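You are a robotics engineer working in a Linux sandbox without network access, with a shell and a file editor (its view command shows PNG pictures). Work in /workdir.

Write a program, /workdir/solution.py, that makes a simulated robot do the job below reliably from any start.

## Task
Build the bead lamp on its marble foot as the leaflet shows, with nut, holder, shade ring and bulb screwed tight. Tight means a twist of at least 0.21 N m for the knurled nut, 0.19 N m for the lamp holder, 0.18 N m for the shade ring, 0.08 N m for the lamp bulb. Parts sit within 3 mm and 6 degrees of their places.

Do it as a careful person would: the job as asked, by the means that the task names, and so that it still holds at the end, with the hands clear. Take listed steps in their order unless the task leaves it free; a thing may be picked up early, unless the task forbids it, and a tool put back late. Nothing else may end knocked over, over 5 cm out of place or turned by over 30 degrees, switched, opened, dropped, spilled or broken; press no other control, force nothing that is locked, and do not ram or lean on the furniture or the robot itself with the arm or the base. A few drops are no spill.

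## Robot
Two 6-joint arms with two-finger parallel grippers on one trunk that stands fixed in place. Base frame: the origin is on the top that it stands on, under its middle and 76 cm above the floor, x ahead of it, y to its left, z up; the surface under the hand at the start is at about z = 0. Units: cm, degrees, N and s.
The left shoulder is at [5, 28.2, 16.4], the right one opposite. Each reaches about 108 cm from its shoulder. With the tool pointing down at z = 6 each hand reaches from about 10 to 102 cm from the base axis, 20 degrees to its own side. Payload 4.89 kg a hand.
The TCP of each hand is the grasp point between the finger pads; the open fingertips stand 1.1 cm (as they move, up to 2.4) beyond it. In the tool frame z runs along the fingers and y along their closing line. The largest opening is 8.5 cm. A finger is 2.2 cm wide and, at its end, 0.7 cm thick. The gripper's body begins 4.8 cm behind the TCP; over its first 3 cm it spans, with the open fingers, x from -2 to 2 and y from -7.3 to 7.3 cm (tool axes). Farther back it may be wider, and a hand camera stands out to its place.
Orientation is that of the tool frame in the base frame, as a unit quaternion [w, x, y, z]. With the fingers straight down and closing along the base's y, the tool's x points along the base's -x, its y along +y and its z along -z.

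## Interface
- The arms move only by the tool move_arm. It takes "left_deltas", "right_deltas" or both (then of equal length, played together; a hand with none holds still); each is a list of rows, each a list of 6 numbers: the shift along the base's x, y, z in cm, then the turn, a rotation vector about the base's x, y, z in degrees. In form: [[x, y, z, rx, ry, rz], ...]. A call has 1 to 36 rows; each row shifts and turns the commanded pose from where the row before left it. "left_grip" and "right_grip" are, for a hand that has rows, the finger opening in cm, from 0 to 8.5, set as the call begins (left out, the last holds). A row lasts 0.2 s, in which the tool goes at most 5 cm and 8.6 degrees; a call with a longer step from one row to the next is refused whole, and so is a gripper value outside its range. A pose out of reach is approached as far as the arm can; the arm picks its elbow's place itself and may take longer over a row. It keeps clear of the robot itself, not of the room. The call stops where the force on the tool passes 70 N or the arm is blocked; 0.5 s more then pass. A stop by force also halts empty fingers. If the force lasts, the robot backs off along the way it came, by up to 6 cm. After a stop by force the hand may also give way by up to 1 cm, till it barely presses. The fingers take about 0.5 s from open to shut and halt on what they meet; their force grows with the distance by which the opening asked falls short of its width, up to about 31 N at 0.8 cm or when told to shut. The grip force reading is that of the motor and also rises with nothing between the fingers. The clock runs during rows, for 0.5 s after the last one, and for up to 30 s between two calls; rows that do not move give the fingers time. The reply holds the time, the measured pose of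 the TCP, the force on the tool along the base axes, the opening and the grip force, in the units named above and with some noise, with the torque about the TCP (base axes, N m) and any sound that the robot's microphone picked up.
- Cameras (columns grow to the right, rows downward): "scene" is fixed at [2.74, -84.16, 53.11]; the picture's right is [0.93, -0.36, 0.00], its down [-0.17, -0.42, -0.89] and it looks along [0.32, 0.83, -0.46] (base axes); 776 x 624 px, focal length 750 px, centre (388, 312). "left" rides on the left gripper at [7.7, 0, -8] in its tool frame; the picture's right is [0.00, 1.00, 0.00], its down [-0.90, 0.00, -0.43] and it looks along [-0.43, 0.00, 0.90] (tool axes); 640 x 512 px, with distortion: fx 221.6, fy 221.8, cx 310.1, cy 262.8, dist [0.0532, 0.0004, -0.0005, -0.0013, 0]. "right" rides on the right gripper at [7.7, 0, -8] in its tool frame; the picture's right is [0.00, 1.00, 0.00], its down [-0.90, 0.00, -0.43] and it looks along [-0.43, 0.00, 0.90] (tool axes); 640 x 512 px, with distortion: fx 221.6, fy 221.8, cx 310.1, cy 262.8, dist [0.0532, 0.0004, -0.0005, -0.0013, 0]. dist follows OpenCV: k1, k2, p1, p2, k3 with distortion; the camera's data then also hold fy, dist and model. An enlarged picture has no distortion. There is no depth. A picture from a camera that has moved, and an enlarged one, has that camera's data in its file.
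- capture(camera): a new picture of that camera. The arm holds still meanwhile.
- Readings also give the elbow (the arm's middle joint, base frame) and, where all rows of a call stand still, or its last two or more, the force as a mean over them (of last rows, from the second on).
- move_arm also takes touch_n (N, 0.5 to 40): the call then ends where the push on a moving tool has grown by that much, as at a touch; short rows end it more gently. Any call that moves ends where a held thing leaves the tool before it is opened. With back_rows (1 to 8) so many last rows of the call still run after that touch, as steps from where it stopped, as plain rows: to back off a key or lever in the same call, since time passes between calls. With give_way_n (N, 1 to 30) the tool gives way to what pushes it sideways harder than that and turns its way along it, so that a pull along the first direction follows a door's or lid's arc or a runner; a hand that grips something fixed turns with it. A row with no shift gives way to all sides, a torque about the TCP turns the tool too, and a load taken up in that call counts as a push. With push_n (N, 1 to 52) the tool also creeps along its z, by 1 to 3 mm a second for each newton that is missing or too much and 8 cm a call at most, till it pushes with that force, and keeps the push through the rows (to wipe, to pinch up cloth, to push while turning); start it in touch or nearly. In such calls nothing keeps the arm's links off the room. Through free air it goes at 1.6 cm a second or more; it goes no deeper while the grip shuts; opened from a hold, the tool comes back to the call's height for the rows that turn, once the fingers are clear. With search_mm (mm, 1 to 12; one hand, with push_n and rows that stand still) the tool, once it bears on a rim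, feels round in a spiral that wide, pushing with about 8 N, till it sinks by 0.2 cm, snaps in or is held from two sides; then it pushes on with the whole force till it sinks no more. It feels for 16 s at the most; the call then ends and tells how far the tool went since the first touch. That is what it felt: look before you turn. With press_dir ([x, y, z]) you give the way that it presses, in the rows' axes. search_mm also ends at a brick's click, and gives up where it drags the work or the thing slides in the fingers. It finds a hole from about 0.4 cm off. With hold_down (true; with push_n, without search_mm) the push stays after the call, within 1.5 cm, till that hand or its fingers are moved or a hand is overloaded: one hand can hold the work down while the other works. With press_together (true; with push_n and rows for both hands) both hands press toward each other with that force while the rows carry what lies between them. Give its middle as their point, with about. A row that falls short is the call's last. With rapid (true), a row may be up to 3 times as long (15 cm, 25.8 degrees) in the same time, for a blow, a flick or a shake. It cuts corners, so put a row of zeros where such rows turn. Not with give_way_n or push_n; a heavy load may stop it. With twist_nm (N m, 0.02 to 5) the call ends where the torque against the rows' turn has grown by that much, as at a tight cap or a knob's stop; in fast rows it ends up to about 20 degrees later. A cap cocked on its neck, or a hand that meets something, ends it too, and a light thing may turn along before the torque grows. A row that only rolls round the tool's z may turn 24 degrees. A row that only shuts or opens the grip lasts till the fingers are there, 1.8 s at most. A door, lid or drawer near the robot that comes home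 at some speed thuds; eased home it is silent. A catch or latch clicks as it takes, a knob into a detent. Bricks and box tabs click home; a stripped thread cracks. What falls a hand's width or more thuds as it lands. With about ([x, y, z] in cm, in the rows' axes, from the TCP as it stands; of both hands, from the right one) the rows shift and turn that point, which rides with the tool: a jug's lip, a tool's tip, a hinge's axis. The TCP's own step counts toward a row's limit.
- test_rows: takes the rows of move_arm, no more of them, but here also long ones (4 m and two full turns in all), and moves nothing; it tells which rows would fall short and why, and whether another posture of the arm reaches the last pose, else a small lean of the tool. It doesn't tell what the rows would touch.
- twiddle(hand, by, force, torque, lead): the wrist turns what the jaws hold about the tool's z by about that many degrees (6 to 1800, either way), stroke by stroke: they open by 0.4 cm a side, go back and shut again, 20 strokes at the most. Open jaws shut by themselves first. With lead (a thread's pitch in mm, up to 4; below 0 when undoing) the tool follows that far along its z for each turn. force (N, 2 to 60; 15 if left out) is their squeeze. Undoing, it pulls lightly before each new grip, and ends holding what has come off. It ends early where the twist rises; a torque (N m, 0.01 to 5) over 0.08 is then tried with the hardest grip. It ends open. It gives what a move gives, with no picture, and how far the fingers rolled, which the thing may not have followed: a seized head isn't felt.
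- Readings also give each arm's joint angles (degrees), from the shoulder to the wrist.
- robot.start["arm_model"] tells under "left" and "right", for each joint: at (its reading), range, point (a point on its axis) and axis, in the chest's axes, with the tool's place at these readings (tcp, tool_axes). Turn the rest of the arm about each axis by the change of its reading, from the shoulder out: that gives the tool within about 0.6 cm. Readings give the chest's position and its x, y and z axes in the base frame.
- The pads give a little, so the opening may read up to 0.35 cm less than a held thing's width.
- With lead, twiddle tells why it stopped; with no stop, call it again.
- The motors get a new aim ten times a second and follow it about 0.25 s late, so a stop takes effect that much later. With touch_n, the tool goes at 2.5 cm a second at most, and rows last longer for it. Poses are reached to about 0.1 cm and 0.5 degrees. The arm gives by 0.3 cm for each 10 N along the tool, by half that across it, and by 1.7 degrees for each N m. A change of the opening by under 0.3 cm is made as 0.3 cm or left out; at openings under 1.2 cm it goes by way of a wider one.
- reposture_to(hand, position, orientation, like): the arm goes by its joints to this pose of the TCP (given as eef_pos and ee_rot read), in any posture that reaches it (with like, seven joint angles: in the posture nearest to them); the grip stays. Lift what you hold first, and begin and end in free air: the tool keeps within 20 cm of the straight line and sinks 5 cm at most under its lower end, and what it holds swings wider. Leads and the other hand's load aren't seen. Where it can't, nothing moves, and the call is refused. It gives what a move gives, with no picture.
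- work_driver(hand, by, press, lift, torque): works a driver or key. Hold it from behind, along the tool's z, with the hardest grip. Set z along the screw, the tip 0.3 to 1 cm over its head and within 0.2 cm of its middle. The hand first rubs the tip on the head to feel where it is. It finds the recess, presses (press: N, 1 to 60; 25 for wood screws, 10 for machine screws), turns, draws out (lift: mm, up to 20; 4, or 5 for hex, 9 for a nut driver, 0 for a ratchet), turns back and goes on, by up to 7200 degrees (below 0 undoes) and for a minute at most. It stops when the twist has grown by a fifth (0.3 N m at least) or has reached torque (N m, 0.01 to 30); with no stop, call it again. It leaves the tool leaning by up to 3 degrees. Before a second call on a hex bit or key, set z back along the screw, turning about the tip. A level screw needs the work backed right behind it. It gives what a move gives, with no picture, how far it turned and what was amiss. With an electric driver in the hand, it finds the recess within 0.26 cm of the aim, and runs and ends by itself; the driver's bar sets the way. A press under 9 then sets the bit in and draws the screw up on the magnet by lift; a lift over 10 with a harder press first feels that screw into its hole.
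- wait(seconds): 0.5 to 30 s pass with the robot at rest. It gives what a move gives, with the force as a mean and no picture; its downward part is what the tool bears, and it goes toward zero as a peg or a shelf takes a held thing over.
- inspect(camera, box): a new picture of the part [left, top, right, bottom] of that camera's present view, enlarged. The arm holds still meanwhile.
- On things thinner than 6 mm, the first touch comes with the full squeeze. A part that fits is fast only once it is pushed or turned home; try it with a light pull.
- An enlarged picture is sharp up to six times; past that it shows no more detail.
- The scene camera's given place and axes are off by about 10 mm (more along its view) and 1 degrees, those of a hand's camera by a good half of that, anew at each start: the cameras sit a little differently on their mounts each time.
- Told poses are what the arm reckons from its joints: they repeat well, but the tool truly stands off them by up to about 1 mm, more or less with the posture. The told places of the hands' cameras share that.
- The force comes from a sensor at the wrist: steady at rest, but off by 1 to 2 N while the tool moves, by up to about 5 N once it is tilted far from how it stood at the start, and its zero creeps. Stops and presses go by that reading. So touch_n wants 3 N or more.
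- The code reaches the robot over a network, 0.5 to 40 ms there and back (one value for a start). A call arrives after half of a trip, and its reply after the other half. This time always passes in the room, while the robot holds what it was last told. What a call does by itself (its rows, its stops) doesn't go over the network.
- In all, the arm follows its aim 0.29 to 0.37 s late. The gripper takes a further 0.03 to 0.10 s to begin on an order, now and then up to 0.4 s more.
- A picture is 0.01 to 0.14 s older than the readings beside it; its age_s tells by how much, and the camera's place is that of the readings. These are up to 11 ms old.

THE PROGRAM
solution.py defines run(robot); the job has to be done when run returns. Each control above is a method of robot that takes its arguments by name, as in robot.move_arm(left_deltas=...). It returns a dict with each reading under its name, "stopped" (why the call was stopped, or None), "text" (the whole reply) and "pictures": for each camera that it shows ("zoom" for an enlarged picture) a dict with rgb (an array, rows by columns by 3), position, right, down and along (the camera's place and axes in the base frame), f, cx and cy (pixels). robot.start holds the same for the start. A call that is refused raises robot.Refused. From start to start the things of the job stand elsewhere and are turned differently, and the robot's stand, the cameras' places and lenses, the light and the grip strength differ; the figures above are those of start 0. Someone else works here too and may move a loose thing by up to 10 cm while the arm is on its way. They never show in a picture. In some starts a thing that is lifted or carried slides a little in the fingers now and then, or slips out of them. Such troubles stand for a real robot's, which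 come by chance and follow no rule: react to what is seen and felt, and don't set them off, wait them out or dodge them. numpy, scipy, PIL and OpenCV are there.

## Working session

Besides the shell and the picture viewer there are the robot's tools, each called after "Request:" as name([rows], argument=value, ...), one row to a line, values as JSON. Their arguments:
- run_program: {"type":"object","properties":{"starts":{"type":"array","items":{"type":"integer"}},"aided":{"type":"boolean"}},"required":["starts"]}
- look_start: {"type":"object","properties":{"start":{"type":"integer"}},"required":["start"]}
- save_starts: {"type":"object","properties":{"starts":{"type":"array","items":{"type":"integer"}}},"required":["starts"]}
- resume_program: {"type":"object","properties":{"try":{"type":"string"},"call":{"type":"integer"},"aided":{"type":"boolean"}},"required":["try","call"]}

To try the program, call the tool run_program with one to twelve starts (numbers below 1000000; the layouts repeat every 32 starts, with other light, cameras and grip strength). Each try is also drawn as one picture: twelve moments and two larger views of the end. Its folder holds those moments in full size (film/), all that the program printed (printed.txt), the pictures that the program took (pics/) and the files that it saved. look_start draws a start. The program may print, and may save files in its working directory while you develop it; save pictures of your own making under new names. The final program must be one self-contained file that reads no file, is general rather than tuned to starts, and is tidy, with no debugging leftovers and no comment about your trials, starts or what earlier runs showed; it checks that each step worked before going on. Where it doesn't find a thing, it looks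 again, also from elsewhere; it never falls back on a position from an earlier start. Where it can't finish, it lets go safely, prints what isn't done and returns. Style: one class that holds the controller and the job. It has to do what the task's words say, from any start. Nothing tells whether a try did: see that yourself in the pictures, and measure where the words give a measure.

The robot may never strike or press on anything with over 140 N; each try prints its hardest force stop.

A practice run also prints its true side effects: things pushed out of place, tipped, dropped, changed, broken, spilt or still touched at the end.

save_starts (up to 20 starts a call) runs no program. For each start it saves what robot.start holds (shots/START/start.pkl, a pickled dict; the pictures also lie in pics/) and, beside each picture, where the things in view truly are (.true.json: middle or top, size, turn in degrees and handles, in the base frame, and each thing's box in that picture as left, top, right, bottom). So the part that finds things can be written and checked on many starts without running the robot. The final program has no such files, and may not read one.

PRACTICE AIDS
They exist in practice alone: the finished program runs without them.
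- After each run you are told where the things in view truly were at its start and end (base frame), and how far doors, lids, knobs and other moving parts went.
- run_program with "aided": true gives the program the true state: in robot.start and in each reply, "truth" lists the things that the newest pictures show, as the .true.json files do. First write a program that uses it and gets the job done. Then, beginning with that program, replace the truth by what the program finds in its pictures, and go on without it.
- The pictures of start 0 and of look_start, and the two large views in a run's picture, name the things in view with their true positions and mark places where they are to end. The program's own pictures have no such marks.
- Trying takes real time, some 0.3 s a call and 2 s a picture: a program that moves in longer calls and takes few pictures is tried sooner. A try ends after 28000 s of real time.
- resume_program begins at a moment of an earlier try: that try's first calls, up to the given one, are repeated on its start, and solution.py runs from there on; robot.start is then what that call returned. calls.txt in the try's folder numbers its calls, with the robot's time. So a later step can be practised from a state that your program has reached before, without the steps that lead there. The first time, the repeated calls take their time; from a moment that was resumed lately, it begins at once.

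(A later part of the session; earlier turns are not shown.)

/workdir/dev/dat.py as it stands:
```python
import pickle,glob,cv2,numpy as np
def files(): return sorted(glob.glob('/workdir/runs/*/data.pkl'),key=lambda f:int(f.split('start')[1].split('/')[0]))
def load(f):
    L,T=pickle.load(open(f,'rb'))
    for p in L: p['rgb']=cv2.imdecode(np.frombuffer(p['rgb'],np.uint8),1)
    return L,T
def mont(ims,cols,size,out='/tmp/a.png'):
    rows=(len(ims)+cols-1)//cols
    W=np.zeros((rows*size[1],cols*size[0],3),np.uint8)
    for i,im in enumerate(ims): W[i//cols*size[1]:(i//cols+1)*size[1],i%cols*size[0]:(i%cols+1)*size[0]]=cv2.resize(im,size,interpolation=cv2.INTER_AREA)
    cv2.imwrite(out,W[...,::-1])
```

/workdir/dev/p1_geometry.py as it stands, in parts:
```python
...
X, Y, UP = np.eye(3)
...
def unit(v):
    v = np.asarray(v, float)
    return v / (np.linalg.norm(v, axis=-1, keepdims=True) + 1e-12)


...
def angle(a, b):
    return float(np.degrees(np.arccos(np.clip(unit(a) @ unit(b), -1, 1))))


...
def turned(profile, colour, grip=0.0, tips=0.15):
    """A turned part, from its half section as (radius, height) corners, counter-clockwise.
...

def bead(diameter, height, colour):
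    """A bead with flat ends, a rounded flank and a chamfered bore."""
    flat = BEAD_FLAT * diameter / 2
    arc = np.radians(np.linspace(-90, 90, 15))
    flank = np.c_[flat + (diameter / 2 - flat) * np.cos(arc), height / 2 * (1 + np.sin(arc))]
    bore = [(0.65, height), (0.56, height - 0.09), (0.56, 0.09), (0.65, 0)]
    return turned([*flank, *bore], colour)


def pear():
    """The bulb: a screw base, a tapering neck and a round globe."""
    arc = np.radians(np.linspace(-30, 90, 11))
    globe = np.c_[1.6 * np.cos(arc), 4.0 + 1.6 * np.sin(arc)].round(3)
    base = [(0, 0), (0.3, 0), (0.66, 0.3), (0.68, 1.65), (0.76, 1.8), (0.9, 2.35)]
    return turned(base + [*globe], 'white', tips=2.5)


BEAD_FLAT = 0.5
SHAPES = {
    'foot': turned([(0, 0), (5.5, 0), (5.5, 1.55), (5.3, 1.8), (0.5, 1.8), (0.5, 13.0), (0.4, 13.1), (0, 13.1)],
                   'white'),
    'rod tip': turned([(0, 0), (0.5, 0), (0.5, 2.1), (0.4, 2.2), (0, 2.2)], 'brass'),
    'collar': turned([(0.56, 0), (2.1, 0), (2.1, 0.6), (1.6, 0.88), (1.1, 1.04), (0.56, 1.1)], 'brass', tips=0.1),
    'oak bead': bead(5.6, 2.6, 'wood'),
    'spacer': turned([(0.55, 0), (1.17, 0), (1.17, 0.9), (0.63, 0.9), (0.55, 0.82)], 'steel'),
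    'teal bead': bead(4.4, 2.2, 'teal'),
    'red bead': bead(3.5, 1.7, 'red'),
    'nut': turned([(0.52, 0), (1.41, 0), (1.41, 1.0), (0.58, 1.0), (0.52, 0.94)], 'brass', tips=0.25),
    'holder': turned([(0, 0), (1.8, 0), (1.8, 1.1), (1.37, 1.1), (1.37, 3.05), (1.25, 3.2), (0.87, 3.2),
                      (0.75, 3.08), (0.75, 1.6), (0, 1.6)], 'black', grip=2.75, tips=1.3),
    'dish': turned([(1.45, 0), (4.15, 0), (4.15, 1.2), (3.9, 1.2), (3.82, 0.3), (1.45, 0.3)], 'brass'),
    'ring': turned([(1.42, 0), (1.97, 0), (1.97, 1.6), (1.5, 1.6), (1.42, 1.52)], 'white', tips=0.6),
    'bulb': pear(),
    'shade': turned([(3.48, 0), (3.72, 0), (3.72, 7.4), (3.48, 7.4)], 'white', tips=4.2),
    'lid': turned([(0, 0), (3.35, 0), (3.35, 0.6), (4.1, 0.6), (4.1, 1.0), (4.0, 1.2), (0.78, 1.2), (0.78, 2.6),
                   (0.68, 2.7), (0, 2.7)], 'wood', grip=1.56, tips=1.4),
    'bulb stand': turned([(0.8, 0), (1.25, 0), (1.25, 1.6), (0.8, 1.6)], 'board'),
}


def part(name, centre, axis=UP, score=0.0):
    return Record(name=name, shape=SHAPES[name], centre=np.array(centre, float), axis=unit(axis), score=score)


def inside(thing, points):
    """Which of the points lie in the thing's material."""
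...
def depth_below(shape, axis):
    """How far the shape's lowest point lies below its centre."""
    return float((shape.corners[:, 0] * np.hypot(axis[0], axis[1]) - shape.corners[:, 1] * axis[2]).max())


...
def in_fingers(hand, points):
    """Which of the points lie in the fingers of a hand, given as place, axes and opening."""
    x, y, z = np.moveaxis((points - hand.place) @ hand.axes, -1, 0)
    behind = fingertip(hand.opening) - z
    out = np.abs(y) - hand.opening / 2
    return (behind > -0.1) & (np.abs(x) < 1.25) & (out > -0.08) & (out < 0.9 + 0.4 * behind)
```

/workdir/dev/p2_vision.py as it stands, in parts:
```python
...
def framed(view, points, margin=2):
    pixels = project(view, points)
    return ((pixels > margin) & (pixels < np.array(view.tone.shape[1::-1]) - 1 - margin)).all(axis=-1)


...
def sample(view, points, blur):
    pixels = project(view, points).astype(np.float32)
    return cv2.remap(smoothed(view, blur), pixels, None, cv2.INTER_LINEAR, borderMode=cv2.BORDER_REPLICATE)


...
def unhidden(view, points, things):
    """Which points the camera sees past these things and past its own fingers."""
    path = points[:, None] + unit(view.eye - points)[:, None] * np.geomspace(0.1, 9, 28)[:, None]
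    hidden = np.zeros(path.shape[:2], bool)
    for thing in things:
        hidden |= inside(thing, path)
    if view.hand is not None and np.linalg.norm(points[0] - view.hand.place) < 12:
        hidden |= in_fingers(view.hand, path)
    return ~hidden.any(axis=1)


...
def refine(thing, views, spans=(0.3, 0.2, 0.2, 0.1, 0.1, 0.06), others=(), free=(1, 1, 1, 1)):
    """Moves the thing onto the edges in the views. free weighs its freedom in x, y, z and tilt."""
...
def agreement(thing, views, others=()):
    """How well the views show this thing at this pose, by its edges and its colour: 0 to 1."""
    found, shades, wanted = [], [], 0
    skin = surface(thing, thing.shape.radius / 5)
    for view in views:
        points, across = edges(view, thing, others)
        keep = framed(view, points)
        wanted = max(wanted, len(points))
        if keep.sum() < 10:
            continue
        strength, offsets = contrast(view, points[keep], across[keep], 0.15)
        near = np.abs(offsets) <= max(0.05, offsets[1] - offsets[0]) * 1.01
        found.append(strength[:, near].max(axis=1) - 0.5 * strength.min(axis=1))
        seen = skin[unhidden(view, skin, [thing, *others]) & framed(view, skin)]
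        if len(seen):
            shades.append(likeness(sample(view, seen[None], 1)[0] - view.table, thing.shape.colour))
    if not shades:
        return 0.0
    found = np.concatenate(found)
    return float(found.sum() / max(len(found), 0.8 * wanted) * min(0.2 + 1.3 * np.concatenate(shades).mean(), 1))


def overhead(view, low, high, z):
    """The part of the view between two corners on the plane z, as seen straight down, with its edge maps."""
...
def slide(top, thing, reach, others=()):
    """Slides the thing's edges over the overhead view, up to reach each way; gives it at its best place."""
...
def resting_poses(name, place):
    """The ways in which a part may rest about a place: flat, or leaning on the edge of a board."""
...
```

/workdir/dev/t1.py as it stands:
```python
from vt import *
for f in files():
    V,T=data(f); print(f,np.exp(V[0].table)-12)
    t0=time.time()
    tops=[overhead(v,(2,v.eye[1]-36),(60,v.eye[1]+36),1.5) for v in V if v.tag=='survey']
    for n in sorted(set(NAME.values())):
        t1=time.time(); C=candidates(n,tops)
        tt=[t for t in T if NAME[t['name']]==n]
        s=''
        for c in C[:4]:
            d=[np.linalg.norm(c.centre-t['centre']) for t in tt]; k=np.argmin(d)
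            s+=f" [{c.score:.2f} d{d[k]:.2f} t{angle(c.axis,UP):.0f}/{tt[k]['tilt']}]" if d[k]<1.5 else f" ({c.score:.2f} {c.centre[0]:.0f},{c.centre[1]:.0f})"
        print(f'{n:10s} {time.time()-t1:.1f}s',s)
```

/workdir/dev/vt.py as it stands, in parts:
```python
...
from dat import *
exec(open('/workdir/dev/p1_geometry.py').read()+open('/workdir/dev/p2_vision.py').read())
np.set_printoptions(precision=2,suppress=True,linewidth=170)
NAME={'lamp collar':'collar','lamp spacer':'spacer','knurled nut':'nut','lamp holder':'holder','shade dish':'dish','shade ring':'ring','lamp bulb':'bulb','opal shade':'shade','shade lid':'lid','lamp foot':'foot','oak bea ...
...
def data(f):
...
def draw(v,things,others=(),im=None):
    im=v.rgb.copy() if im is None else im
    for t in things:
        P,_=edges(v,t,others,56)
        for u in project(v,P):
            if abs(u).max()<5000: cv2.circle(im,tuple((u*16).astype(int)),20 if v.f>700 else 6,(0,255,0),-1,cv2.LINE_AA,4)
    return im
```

```bash
cd /workdir/dev; cat > t2.py <<'EOF'
from vt import *
import collections
ims=collections.defaultdict(list); fits=[]
for f in files():
    V,T=data(f)
    for t in T:
        n=NAME[t['name']]
        vs=[v for v in V if v.tag=='part:'+t['name']+':'+str(t['centre'])] if n!='foot' else [v for v in V if v.tag=='calib']
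        if not vs: continue
        c=np.array(t['centre'])
        top=overhead(vs[0],c[:2]-9,c[:2]+9,c[2])
        rough=sorted([slide(top,p,1.) for p in resting_poses(n,c)],key=lambda t:-t.score)[:5]
        b=max([refine(r,vs,(.3,.3,.2,.2,.1,.1,.06,.06)) for r in rough],key=lambda t:t.score)
        print(f"{n:10s} {len(vs)} sc {b.score:.2f} d {b.centre-c} tilt {angle(b.axis,UP):.1f}/{t['tilt']} bottom {b.centre[2]-depth_below(b.shape,b.axis):.2f}")
        ims[n].append(draw(vs[-1],[b])); fits.append((f,t,b.centre,b.axis))
pickle.dump(fits,open('/tmp/fits.pkl','wb'))
k=int(sys.argv[1]) if len(sys.argv)>1 else 2
mont([ims[n][min(k,len(ims[n])-1)] for n in ims if n!='foot'],4,(480,384))
EOF
timeout 550 python t2.py | sort
```

```text
bulb       1 sc 0.88 d [ 0.05 -0.    0.05] tilt 3.8/0 bottom 0.84
bulb       2 sc 0.69 d [0.01 0.03 0.03] tilt 72.3/77 bottom 0.64
bulb       2 sc 0.71 d [ 0.04 -0.06 -0.05] tilt 75.4/77 bottom 0.65
bulb       2 sc 0.73 d [ 0.09 -0.06 -0.06] tilt 5.9/0 bottom 0.72
bulb       2 sc 0.79 d [ 0.03 -0.06  0.  ] tilt 4.4/0 bottom 0.79
bulb       2 sc 0.79 d [0.04 0.03 0.02] tilt 3.2/0 bottom 0.81
collar     1 sc 0.69 d [ 0.1  -0.09 -0.2 ] tilt 1.5/0 bottom 0.59
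collar     2 sc 0.61 d [ 0.1   0.03 -0.06] tilt 18.7/22 bottom 0.05
collar     2 sc 0.65 d [-0.04 -0.12 -0.03] tilt 19.7/22 bottom 0.05
collar     2 sc 0.69 d [ 0.13 -0.05 -0.02] tilt 17.1/21 bottom 0.14
collar     2 sc 0.72 d [ 0.02  0.05 -0.01] tilt 2.2/0 bottom 0.76
collar     2 sc 0.72 d [-0.02  0.04  0.03] tilt 2.0/0 bottom 0.81
dish       1 sc 0.75 d [-0.01 -0.06 -0.08] tilt 0.3/0 bottom 0.69
dish       1 sc 0.77 d [-0.08 -0.06  0.11] tilt 0.4/0 bottom 0.87
dish       1 sc 0.80 d [0.1  0.01 0.01] tilt 0.3/0 bottom 0.78
dish       1 sc 0.81 d [-0.   -0.06  0.07] tilt 0.3/0 bottom 0.84
dish       1 sc 0.82 d [-0.02  0.08  0.  ] tilt 0.4/0 bottom 0.78
dish       1 sc 0.83 d [-0.02 -0.02  0.09] tilt 0.4/0 bottom 0.86
foot       6 sc 0.55 d [-0.03  0.08 -0.04] tilt 0.4/0 bottom -0.02
foot       6 sc 0.56 d [-0.05 -0.01 -0.03] tilt 0.2/0 bottom -0.00
foot       6 sc 0.57 d [ 0.   -0.03 -0.04] tilt 0.1/0 bottom 0.00
foot       6 sc 0.58 d [ 0.   -0.06 -0.1 ] tilt 0.2/0 bottom -0.07
foot       6 sc 0.59 d [ 0.   -0.02 -0.04] tilt 0.1/0 bottom 0.00
foot       6 sc 0.59 d [-0.06 -0.01 -0.03] tilt 0.2/0 bottom -0.00
holder     1 sc 0.65 d [0.01 0.   0.23] tilt 0.4/0 bottom 1.02
holder     2 sc 0.61 d [-0.01  0.01  0.08] tilt 0.1/0 bottom 0.87
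holder     2 sc 0.65 d [-0.08  0.02  0.02] tilt 19.0/20 bottom 0.02
holder     2 sc 0.67 d [ 0.06 -0.03  0.04] tilt 0.3/0 bottom 0.83
holder     2 sc 0.68 d [ 0.01 -0.03  0.02] tilt 0.2/0 bottom 0.82
holder     2 sc 0.68 d [-0.19  0.02  0.06] tilt 0.1/0 bottom 0.86
lid        1 sc 0.56 d [-0.06 -0.05 -0.12] tilt 0.3/0 bottom 0.72
lid        1 sc 0.57 d [ 0.    0.03 -0.03] tilt 1.1/0 bottom 0.75
lid        1 sc 0.57 d [ 0.07  0.01 -0.14] tilt 0.3/0 bottom 0.69
lid        1 sc 0.57 d [-0.05  0.03  0.02] tilt 1.3/0 bottom 0.79
lid        1 sc 0.57 d [-0.12 -0.09  0.16] tilt 0.1/0 bottom 1.01
lid        2 sc 0.56 d [-0.02  0.01 -0.04] tilt 0.3/0 bottom 0.79
nut        1 sc 0.75 d [ 0.1  -0.3   0.62] tilt 3.0/0 bottom 1.35
nut        1 sc 0.76 d [0.03 0.09 0.32] tilt 20.7/0 bottom 0.66
nut        1 sc 0.78 d [-0.07  0.07  0.48] tilt 16.6/0 bottom 0.90
nut        1 sc 0.81 d [ 0.12 -0.02  0.64] tilt 10.0/0 bottom 1.20
nut        1 sc 0.81 d [-0.18  0.11  0.48] tilt 16.2/0 bottom 0.91
nut        2 sc 0.73 d [-0.04 -0.03  0.  ] tilt 3.4/0 bottom 0.72
oak bead   1 sc 0.73 d [ 0.05  0.04 -0.08] tilt 0.1/0 bottom 0.72
oak bead   1 sc 0.73 d [-0.   -0.04  0.01] tilt 0.2/0 bottom 0.81
oak bead   1 sc 0.74 d [-0.08 -0.05  0.02] tilt 0.5/0 bottom 0.81
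oak bead   1 sc 0.75 d [-0.01  0.01  0.01] tilt 0.5/0 bottom 0.80
oak bead   1 sc 0.75 d [-0.02  0.07 -0.07] tilt 0.2/0 bottom 0.72
oak bead   2 sc 0.73 d [-0.03 -0.08  0.09] tilt 1.6/0 bottom 0.85
red bead   1 sc 0.65 d [ 0.04  0.06 -0.06] tilt 0.7/0 bottom -0.02
red bead   1 sc 0.69 d [-0.24 -0.02  0.41] tilt 29.1/28 bottom 0.43
red bead   1 sc 0.73 d [-0.07  0.01 -0.01] tilt 0.8/0 bottom 0.83
red bead   2 sc 0.67 d [ 0.02  0.07 -0.07] tilt 0.3/0 bottom 0.78
red bead   2 sc 0.67 d [ 0.08 -0.03 -0.09] tilt 24.1/24 bottom 0.00
red bead   2 sc 0.75 d [-0.06  0.02 -0.16] tilt 0.1/0 bottom 0.69
ring       1 sc 0.79 d [-0.06  0.    0.19] tilt 0.5/0 bottom 0.97
ring       2 sc 0.79 d [-0.06 -0.09  0.11] tilt 0.7/0 bottom 0.89
ring       2 sc 0.80 d [-0.04 -0.03 -0.05] tilt 0.6/0 bottom 0.73
ring       2 sc 0.80 d [-0.05  0.03  0.04] tilt 0.5/0 bottom 0.82
ring       2 sc 0.81 d [-0.02 -0.06  0.07] tilt 0.5/0 bottom 0.85
ring       2 sc 0.81 d [-0.04  0.08  0.01] tilt 0.5/0 bottom 0.79
shade      1 sc 0.48 d [0.01 0.05 0.01] tilt 0.7/0 bottom 0.77
shade      1 sc 0.52 d [-0.09 -0.02  0.05] tilt 0.7/0 bottom 0.80
shade      1 sc 0.54 d [-0.08  0.1   0.15] tilt 0.0/0 bottom 0.95
shade      1 sc 0.61 d [-0.08 -0.05  0.11] tilt 0.4/0 bottom 0.89
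shade      1 sc 0.61 d [-0.27  0.12  0.17] tilt 11.1/11 bottom 0.22
shade      1 sc 0.62 d [-0.09  0.1   0.23] tilt 8.3/9 bottom 0.24
spacer     1 sc 0.82 d [ 0.04 -0.01  0.38] tilt 10.8/0 bottom 0.22
spacer     1 sc 0.88 d [ 0.   -0.03  0.5 ] tilt 7.8/0 bottom 1.19
spacer     2 sc 0.71 d [-0.04 -0.01 -0.06] tilt 38.7/41 bottom -0.04
spacer     2 sc 0.74 d [-0.01 -0.04  0.08] tilt 29.1/31 bottom 0.12
spacer     2 sc 0.78 d [ 0.06  0.01 -0.04] tilt 3.5/0 bottom 0.74
spacer     2 sc 0.79 d [ 0.08  0.07 -0.08] tilt 1.9/0 bottom 0.73
spacer     2 sc 0.81 d [-0.05 -0.01 -0.07] tilt 22.6/25 bottom -0.03
spacer     2 sc 0.82 d [-0.09 -0.08  0.03] tilt 40.3/42 bottom 0.03
spacer     2 sc 0.84 d [-0.1  -0.01 -0.07] tilt 2.6/0 bottom 0.73
spacer     2 sc 0.84 d [-0.14  0.05 -0.04] tilt 1.9/0 bottom 0.78
spacer     2 sc 0.85 d [-0.    0.01 -0.19] tilt 2.7/0 bottom 0.61
spacer     2 sc 0.85 d [-0.05 -0.01 -0.04] tilt 2.3/0 bottom 0.76
teal bead  1 sc 0.70 d [-0.03  0.01 -0.14] tilt 32.4/33 bottom -0.12
teal bead  1 sc 0.70 d [-0.04 -0.01  0.06] tilt 0.2/0 bottom 0.85
teal bead  2 sc 0.64 d [ 0.03  0.02 -0.08] tilt 0.0/0 bottom 0.72
teal bead  2 sc 0.65 d [-0.02 -0.07 -0.08] tilt 0.6/0 bottom 0.71
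teal bead  2 sc 0.66 d [-0.09  0.07  0.07] tilt 0.2/0 bottom 0.87
teal bead  2 sc 0.68 d [0.07 0.03 0.01] tilt 28.6/29 bottom 0.08
```

View /tmp/a.png

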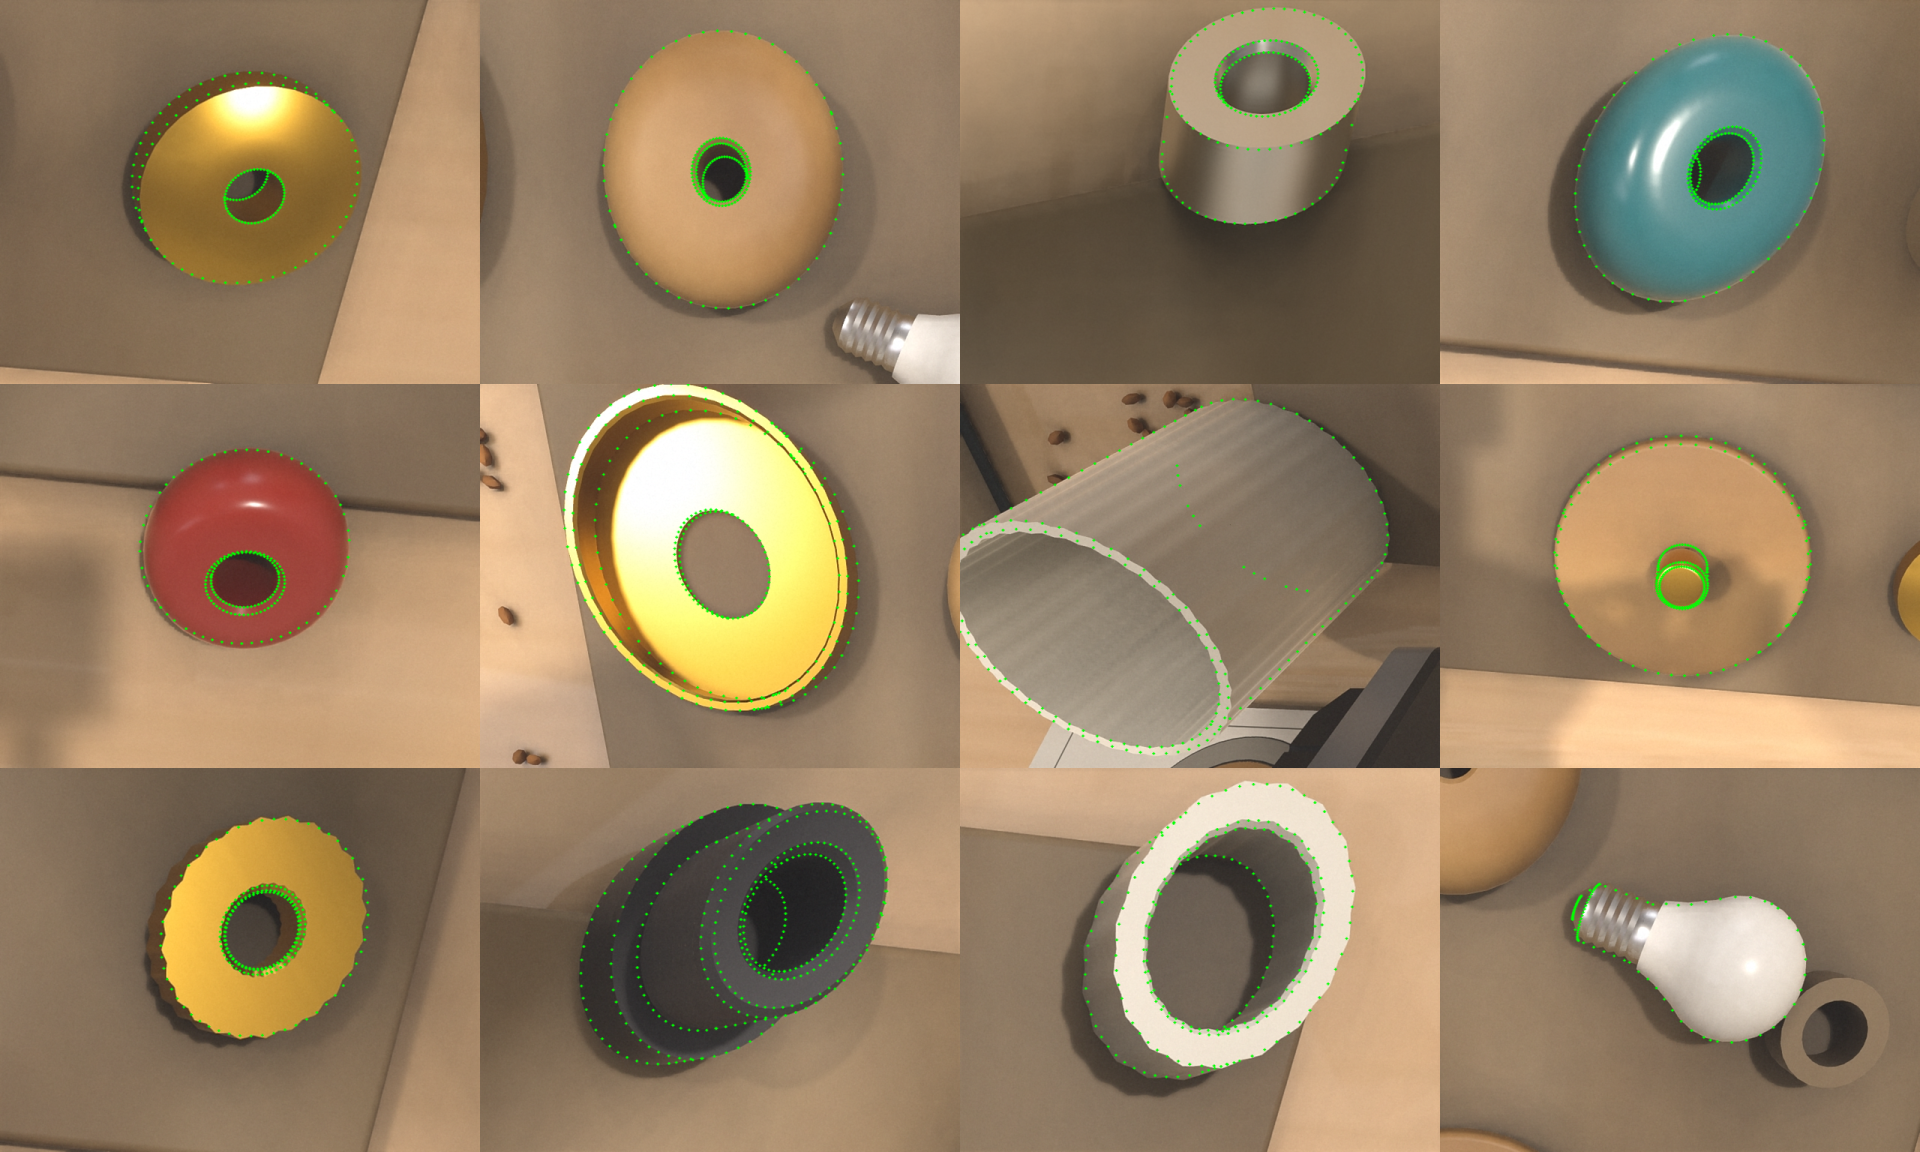

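```bash
cd /workdir/dev; cat > t3.py <<'EOF'
from vt import *
import collections
from scipy.ndimage import maximum_filter
D=[data(f) for f in files()]
out=[]
for n in sys.argv[1:]:
    S=SHAPES[n]; rs=np.arange(.2,S.radius+.2,.01); zs=np.arange(-.1,S.height+.15,.02)
    if n=='foot': rs=np.arange(5,5.7,.01); zs=np.arange(-.1,2,.02)
    if n=='shade': rs=np.arange(3.2,3.9,.01)
    H=np.zeros((len(zs),len(rs))); N=0
    for V,T in D:
        for t in T:
            if NAME[t['name']]!=n or t['tilt']: continue
            vs=[v for v in V if v.tag=='part:'+t['name']+':'+str(t['centre'])] if n!='foot' else [v for v in V if v.tag=='calib'][:3]
            if not vs: continue
            c=np.array(t['centre']); c[2]=S.height/2+(.8 if c[2]-S.height/2>.4 else 0)
            b=refine(part(n,c),vs,(.2,.2,.1,.1,.06,.06),free=(1,1,0,0))
            ph=np.arange(36)*np.pi/18; o=np.c_[np.cos(ph),np.sin(ph),0*ph]
            for v in vs:
                for i,z in enumerate(zs):
                    P=b.centre+UP*(z-S.height/2)+rs[:,None,None]*o
                    m=unit(np.cross(np.cross(UP,o),P-v.eye))*.018
                    g=np.linalg.norm(sample(v,P+m,1.2)-sample(v,P-m,1.2),axis=-1)
                    H[i]+=(g/(g+.08)*framed(v,P)).mean(1)
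                N+=1
    H/=N
    pk=np.argwhere((H==maximum_filter(H,size=(9,5)))&(H>.2))
    print(n,N,[(round(rs[j],2).item(),round(zs[i],2).item(),round(H[i,j],2).item()) for i,j in sorted(pk.tolist(),key=lambda p:-H[p[0],p[1]])[:12]])
    out.append(cv2.applyColorMap((H[::-1]/.8*255).clip(0,255).astype(np.uint8),cv2.COLORMAP_JET)[...,::-1])
mont(out,4,(480,300))
EOF
timeout 570 python t3.py collar spacer nut holder dish ring lid "red bead" "teal bead" "oak bead" shade foot
```

```text
collar 5 [(0.55, 1.12, 0.84), (2.11, 0.8, 0.8), (0.27, 0.6, 0.59), (2.29, 0.46, 0.47), (0.41, 0.82, 0.46), (0.43, 0.34, 0.44), (2.1, 0.0, 0.43), (1.94, 0.46, 0.34), (0.79, 0.7, 0.33), (1.87, 1.18, 0.33), (1.82, 1.24, 0.32), (0.21, -0.08, 0.31)]
spacer 14 [(1.2, 0.86, 0.84), (0.57, 0.72, 0.82), (0.63, 0.86, 0.76), (0.53, 0.16, 0.63), (0.2, 0.9, 0.3), (0.3, 1.02, 0.29)]
nut 7 [(0.56, 1.0, 0.74), (1.45, 1.06, 0.62), (0.46, 0.6, 0.56), (0.42, -0.1, 0.36), (0.32, 0.88, 0.35), (0.28, 1.02, 0.35), (0.2, 0.86, 0.27), (0.76, -0.06, 0.23), (1.13, -0.1, 0.23), (0.93, -0.1, 0.22), (0.89, -0.1, 0.22), (1.0, 0.04, 0.22)]
holder 9 [(0.77, 3.08, 0.71), (0.87, 3.2, 0.67), (1.8, 1.18, 0.66), (1.38, 3.08, 0.65), (1.27, 3.2, 0.61), (1.82, 0.06, 0.44), (1.91, 0.3, 0.43), (1.39, 1.3, 0.41), (0.74, 1.78, 0.41), (0.74, 1.88, 0.41), (1.41, 2.02, 0.4), (1.4, 1.56, 0.39)]
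dish 6 [(1.45, 0.24, 0.86), (3.92, 1.22, 0.84), (4.15, 1.22, 0.82), (3.87, 1.3, 0.78), (3.83, 1.16, 0.73), (4.09, 0.94, 0.64), (4.24, 0.5, 0.52), (3.77, 0.48, 0.52), (3.69, -0.1, 0.52), (3.74, 0.52, 0.52), (3.62, -0.1, 0.51), (3.85, 0.28, 0.48)]
ring 11 [(1.43, 1.52, 0.84), (2.01, 1.6, 0.79), (1.98, -0.1, 0.48), (2.0, 0.0, 0.47), (1.43, 0.06, 0.45), (1.26, 0.54, 0.44), (1.28, 0.68, 0.44), (1.81, 0.4, 0.34), (1.78, 0.56, 0.34), (1.11, -0.04, 0.33), (2.08, 0.76, 0.32), (1.83, 0.7, 0.31)]
lid 7 [(4.07, 1.12, 0.63), (0.76, 2.58, 0.61), (0.65, 1.1, 0.43), (0.75, 1.5, 0.41), (0.61, 1.24, 0.41), (0.71, 1.42, 0.41), (0.66, 1.32, 0.41), (0.53, 0.88, 0.41), (0.2, 1.8, 0.38), (0.51, 2.18, 0.37), (0.22, 1.62, 0.37), (0.36, 0.64, 0.36)]
red bead 6 [(0.55, 1.58, 0.78), (1.76, 0.92, 0.67), (0.66, 1.7, 0.64), (0.62, 1.84, 0.6), (0.37, 0.72, 0.57), (1.62, 1.4, 0.5), (0.25, 0.32, 0.47), (0.55, 0.12, 0.45), (0.26, 1.12, 0.38), (0.89, 0.4, 0.37), (0.2, 1.3, 0.36), (0.2, 1.68, 0.36)]
teal bead 7 [(0.56, 2.06, 0.75), (0.65, 2.24, 0.67), (2.19, 1.24, 0.63), (0.55, 0.12, 0.45), (0.49, 0.78, 0.41), (0.2, 1.18, 0.39), (0.2, 0.62, 0.38), (0.33, 1.38, 0.36), (0.7, 0.7, 0.35), (0.7, 0.46, 0.35), (0.28, 1.38, 0.35), (0.79, 0.96, 0.34)]
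oak bead 7 [(0.55, 2.56, 0.86), (0.65, 2.68, 0.7), (2.78, 1.52, 0.54), (0.5, 0.94, 0.45), (0.51, 1.4, 0.45), (0.22, 1.38, 0.33), (0.27, 2.74, 0.31), (0.22, 2.62, 0.31), (0.28, 2.42, 0.3), (0.35, -0.04, 0.3), (2.94, 1.44, 0.25), (2.94, 1.26, 0.25)]
shade 4 [(3.45, 7.44, 0.63), (3.77, 7.42, 0.5), (3.63, 7.26, 0.44), (3.79, 0.1, 0.4), (3.32, 7.26, 0.35), (3.33, 7.54, 0.35), (3.26, 7.2, 0.34), (3.78, 7.16, 0.32), (3.84, 0.5, 0.3), (3.47, 7.1, 0.28), (3.25, 6.78, 0.25), (3.85, 1.02, 0.24)]
foot 18 [(5.45, 1.64, 0.5)]
```

View /tmp/a.png

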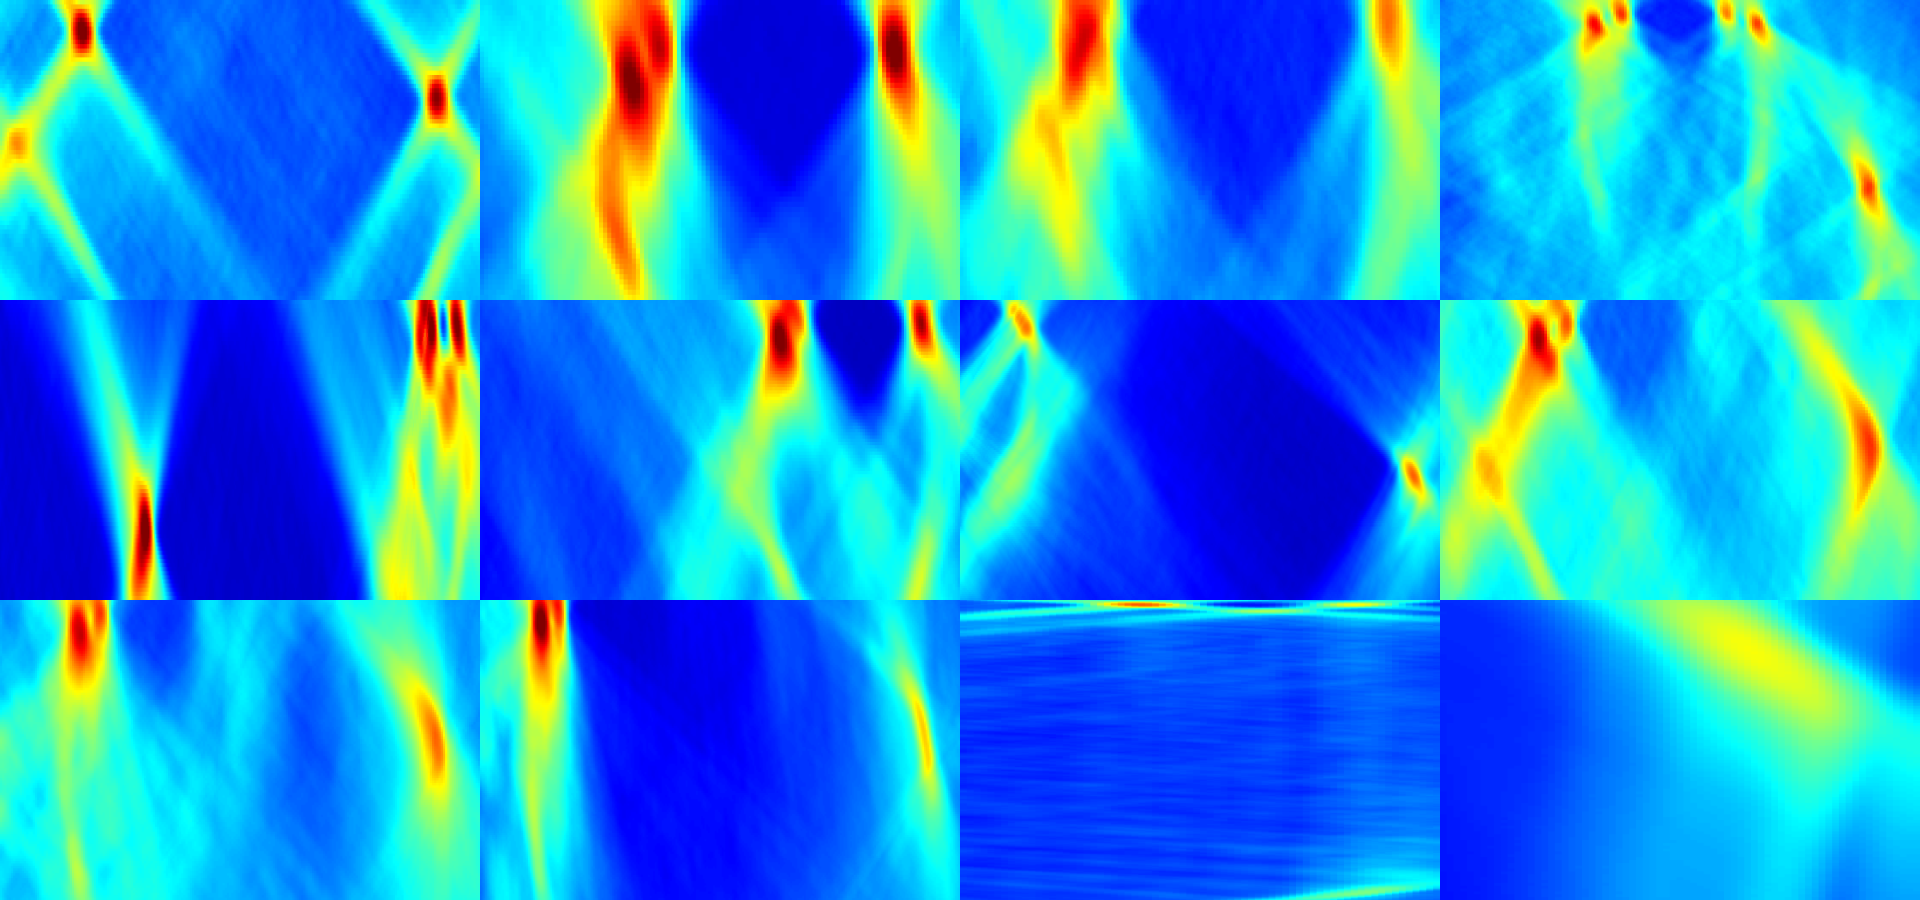

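```bash
cd /workdir/dev; python - <<'EOF'
s=open('p1_geometry.py').read()
a=s.index("def bead("); b=s.index("def part(")
s=s[:a]+'''def bead(diameter, height, colour):
    """A bead with flat ends, a rounded flank and a chamfered bore."""
    flat = diameter / 4
    arc = np.radians(np.linspace(-90, 90, 15))
    flank = np.c_[flat + flat * np.cos(arc), height / 2 * (1 + np.sin(arc))]
    bore = [(0.65, height), (0.55, height - 0.12), (0.55, 0.12), (0.65, 0)]
    return turned([*flank, *bore], colour)


def pear():
    """The bulb: a screw base, a tapering neck and a round globe."""
    arc = np.radians(np.linspace(-30, 90, 11))
    globe = np.c_[1.6 * np.cos(arc), 4.0 + 1.6 * np.sin(arc)].round(3)
    base = [(0, 0), (0.25, 0), (0.64, 0.35), (0.68, 1.65), (0.78, 1.9), (0.95, 2.45)]
    return turned(base + [*globe], 'white', tips=2.5)


SHAPES = {
    'foot': turned([(0, 0), (5.5, 0), (5.5, 1.5), (5.45, 1.66), (5.33, 1.77), (5.2, 1.8), (0.5, 1.8), (0.5, 13.0),
                    (0.4, 13.1), (0, 13.1)], 'white'),
    'rod tip': turned([(0, 0), (0.5, 0), (0.5, 2.1), (0.4, 2.2), (0, 2.2)], 'brass'),
    'collar': turned([(0.55, 0), (2.1, 0), (2.1, 0.8), (1.3, 1.02), (0.55, 1.1)], 'brass'),
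    'oak bead': bead(5.6, 2.6, 'wood'),
    'spacer': turned([(0.55, 0), (1.195, 0), (1.195, 0.9), (0.64, 0.9), (0.55, 0.78)], 'steel'),
    'teal bead': bead(4.4, 2.2, 'teal'),
    'red bead': bead(3.5, 1.7, 'red'),
    'nut': turned([(0.52, 0), (1.45, 0), (1.45, 1.0), (0.6, 1.0), (0.52, 0.9)], 'brass', tips=0.3),
    'holder': turned([(0, 0), (1.8, 0), (1.8, 1.2), (1.38, 1.2), (1.38, 3.08), (1.27, 3.2), (0.87, 3.2),
                      (0.76, 3.08), (0.76, 1.8), (0, 1.8)], 'black', grip=2.75, tips=1.75),
    'dish': turned([(1.45, 0), (4.15, 0), (4.15, 1.2), (3.92, 1.2), (3.83, 1.1), (3.83, 0.5), (3.6, 0.25),
                    (1.45, 0.25)], 'brass', grip=0.35, tips=0.5),
    'ring': turned([(1.43, 0), (2.0, 0), (2.0, 1.6), (1.52, 1.6), (1.43, 1.5)], 'white', tips=0.6),
    'bulb': pear(),
    'shade': turned([(3.45, 0), (3.76, 0), (3.76, 7.4), (3.45, 7.4)], 'white', tips=4.2),
    'lid': turned([(0, 0), (3.35, 0), (3.35, 0.6), (4.1, 0.6), (4.1, 1.05), (3.98, 1.2), (0.76, 1.2), (0.76, 2.58),
                   (0.66, 2.7), (0, 2.7)], 'wood', grip=1.56, tips=1.45),
    'bulb stand': turned([(0.8, 0), (1.25, 0), (1.25, 1.6), (0.8, 1.6)], 'board'),
}


'''+s[b:]
open('p1_geometry.py','w').write(s)
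s=open('p2_vision.py').read()
s=s.replace("np.geomspace(0.1, 9, 28)[:, None]","np.linspace(0.08, 3.6, 24)[:, None] * max(t.shape.height / 3 for t in things)")
s=s.replace('''    path = points[:, None] + unit(view.eye - points)[:, None] * np.linspace(0.08, 3.6, 24)[:, None] * max(t.shape.height / 3 for t in things)
    hidden = np.zeros(path.shape[:2], bool)
    for thing in things:
        hidden |= inside(thing, path)
    if view.hand is not None and np.linalg.norm(points[0] - view.hand.place) < 12:
        hidden |= in_fingers(view.hand, path)
    return ~hidden.any(axis=1)
''','''    rays = unit(view.eye - points)[:, None]
    hidden = np.zeros(len(points), bool)
    for thing in things:
        top = thing.centre[2] + depth_below(thing.shape, -thing.axis)
        length = np.maximum(top - points[:, 2:], 0) / np.maximum(rays[:, :, 2], 0.2)
        steps = np.linspace(0.2, 1, 10 + int(4 * thing.shape.height)) ** 2 * length + 0.05
        hidden |= inside(thing, points[:, None] + rays * steps[..., None]).any(axis=1)
    if len(points) and np.linalg.norm(points[0] - view.hand.place) < 16:
        hidden |= in_fingers(view.hand, points[:, None] + rays * np.arange(0.1, 14, 0.35)[:, None]).any(axis=1)
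    return ~hidden
''')
s=s.replace('''        found.append(strength[:, near].max(axis=1) - 0.5 * strength.min(axis=1))
''','''        radial = np.linalg.norm(np.cross(points[keep] - thing.centre, thing.axis), axis=1)
        found.append(np.c_[strength[:, near].max(axis=1) - 0.5 * strength.min(axis=1), radial])
''')
s=s.replace('''    found = np.concatenate(found)
    return float(found.sum() / max(len(found), 0.8 * wanted) * min(0.2 + 1.3 * np.concatenate(shades).mean(), 1))
''','''    support, radial = np.concatenate(found).T
    outer = radial > 0.6 * thing.shape.radius
    support = min(support[group].mean() for group in (outer, ~outer) if group.mean() > 0.15)
    colour = min(0.1 + 1.4 * np.concatenate(shades).mean(), 1)
    return float(support * colour * min(len(radial) / (0.8 * wanted), 1))
''')
open('p2_vision.py','w').write(s)
EOF
timeout 550 python t2.py 0| sort | awk '{print}' | grep -E 'nut|spacer|collar|bulb|lid|shade|dish|holder'; sed -i "s/for n in sorted(set(NAME.values())):/for n in sorted(set(NAME.values()))+['bulb stand']:/; s/d=\[np.linalg.norm(c.centre-t\['centre'\]) for t in tt\]; k/d=[np.linalg.norm(c.centre-t['centre']) for t in tt]+[9]; k/; s/(2,v.eye\[1\]-36),(60,v.eye\[1\]+36)/(6,v.eye[1]-30),(54,v.eye[1]+30)/" t1.py
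```

```text
bulb       1 sc 0.88 d [ 0.02 -0.07  0.05] tilt 4.0/0 bottom 0.84
bulb       2 sc 0.38 d [ 0.05 -0.1  -0.07] tilt 5.7/0 bottom 0.72
bulb       2 sc 0.48 d [-0.01 -0.09  0.  ] tilt 5.0/0 bottom 0.79
bulb       2 sc 0.53 d [0.01 0.04 0.02] tilt 3.1/0 bottom 0.81
bulb       2 sc 0.63 d [-0.    0.03  0.06] tilt 73.6/77 bottom 0.75
bulb       2 sc 0.67 d [ 0.03 -0.05 -0.05] tilt 74.7/77 bottom 0.67
collar     1 sc 0.72 d [-0.02 -0.08 -0.04] tilt 0.3/0 bottom 0.80
collar     2 sc 0.62 d [-0.01  0.03 -0.02] tilt 22.6/22 bottom -0.03
collar     2 sc 0.63 d [-0.12 -0.11  0.01] tilt 21.5/22 bottom 0.02
collar     2 sc 0.72 d [ 0.05 -0.05 -0.02] tilt 21.0/21 bottom 0.01
collar     2 sc 0.75 d [-0.04  0.03  0.02] tilt 0.2/0 bottom 0.86
collar     2 sc 0.76 d [ 0.    0.04 -0.01] tilt 1.3/0 bottom 0.79
dish       1 sc 0.64 d [-0.07 -0.06  0.09] tilt 0.3/0 bottom 0.87
dish       1 sc 0.66 d [ 0.11 -0.01 -0.04] tilt 0.1/0 bottom 0.75
dish       1 sc 0.68 d [-0.01 -0.07 -0.09] tilt 0.1/0 bottom 0.70
dish       1 sc 0.72 d [-0.   -0.07  0.05] tilt 0.0/0 bottom 0.84
dish       1 sc 0.72 d [-0.02 -0.03  0.06] tilt 0.4/0 bottom 0.83
dish       1 sc 0.73 d [-0.02  0.08 -0.02] tilt 0.2/0 bottom 0.77
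holder     1 sc 0.62 d [0.01 0.01 0.08] tilt 0.3/0 bottom 0.87
holder     2 sc 0.61 d [-0.    0.01  0.01] tilt 0.1/0 bottom 0.80
holder     2 sc 0.63 d [-0.07  0.01 -0.01] tilt 19.8/20 bottom -0.02
holder     2 sc 0.66 d [-0.19  0.02  0.  ] tilt 0.3/0 bottom 0.79
holder     2 sc 0.67 d [ 0.06 -0.02  0.01] tilt 0.5/0 bottom 0.79
holder     2 sc 0.71 d [ 0.01 -0.03 -0.02] tilt 0.2/0 bottom 0.77
lid        1 sc 0.52 d [ 0.12  0.01 -0.2 ] tilt 0.2/0 bottom 0.64
lid        1 sc 0.54 d [-0.04  0.02  0.02] tilt 0.7/0 bottom 0.82
lid        1 sc 0.55 d [ 0.   -0.1  -0.02] tilt 1.5/0 bottom 0.75
lid        1 sc 0.55 d [ 0.01 -0.06 -0.16] tilt 0.2/0 bottom 0.67
lid        1 sc 0.55 d [ 0.07  0.04 -0.09] tilt 0.3/0 bottom 0.74
lid        2 sc 0.55 d [-0.    0.01 -0.06] tilt 0.7/0 bottom 0.75
nut        1 sc 0.70 d [ 0.02 -0.16  0.32] tilt 2.5/0 bottom 1.05
nut        1 sc 0.71 d [ 0.08  0.35 -0.31] tilt 20.1/0 bottom 0.02
nut        1 sc 0.75 d [-0.07  0.    0.34] tilt 2.3/0 bottom 1.08
nut        1 sc 0.77 d [-0.2   0.28 -0.06] tilt 16.1/0 bottom 0.36
nut        1 sc 0.78 d [0.04 0.09 0.17] tilt 12.9/0 bottom 0.66
nut        2 sc 0.73 d [-0.04 -0.02 -0.01] tilt 2.0/0 bottom 0.73
shade      1 sc 0.49 d [0.03 0.05 0.03] tilt 0.3/0 bottom 0.81
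shade      1 sc 0.57 d [-0.03 -0.05  0.02] tilt 0.3/0 bottom 0.80
shade      1 sc 0.62 d [-0.06  0.03  0.1 ] tilt 0.1/0 bottom 0.89
shade      1 sc 0.64 d [-0.17  0.03  0.1 ] tilt 10.9/11 bottom 0.15
shade      1 sc 0.70 d [-0.02 -0.06  0.07] tilt 0.1/0 bottom 0.87
shade      1 sc 0.74 d [-0.04  0.1   0.22] tilt 8.3/9 bottom 0.22
spacer     1 sc 0.80 d [ 0.08 -0.   -0.02] tilt 9.4/0 bottom -0.16
spacer     1 sc 0.87 d [-0.06 -0.01  0.04] tilt 8.1/0 bottom 0.72
spacer     2 sc 0.63 d [-0.03 -0.   -0.02] tilt 40.1/41 bottom -0.03
spacer     2 sc 0.72 d [ 0.   -0.05  0.1 ] tilt 30.6/31 bottom 0.10
spacer     2 sc 0.77 d [ 0.06  0.02 -0.05] tilt 3.2/0 bottom 0.73
spacer     2 sc 0.80 d [-0.05 -0.01 -0.06] tilt 23.2/25 bottom -0.04
spacer     2 sc 0.80 d [-0.14  0.04 -0.06] tilt 1.1/0 bottom 0.77
spacer     2 sc 0.81 d [ 0.04  0.05 -0.12] tilt 1.1/0 bottom 0.71
spacer     2 sc 0.81 d [-0.1  -0.08  0.03] tilt 40.9/42 bottom 0.00
spacer     2 sc 0.83 d [-0.04 -0.   -0.04] tilt 0.5/0 bottom 0.79
spacer     2 sc 0.83 d [-0.09 -0.01 -0.05] tilt 1.4/0 bottom 0.77
spacer     2 sc 0.84 d [ 0.    0.01 -0.18] tilt 1.6/0 bottom 0.63
```

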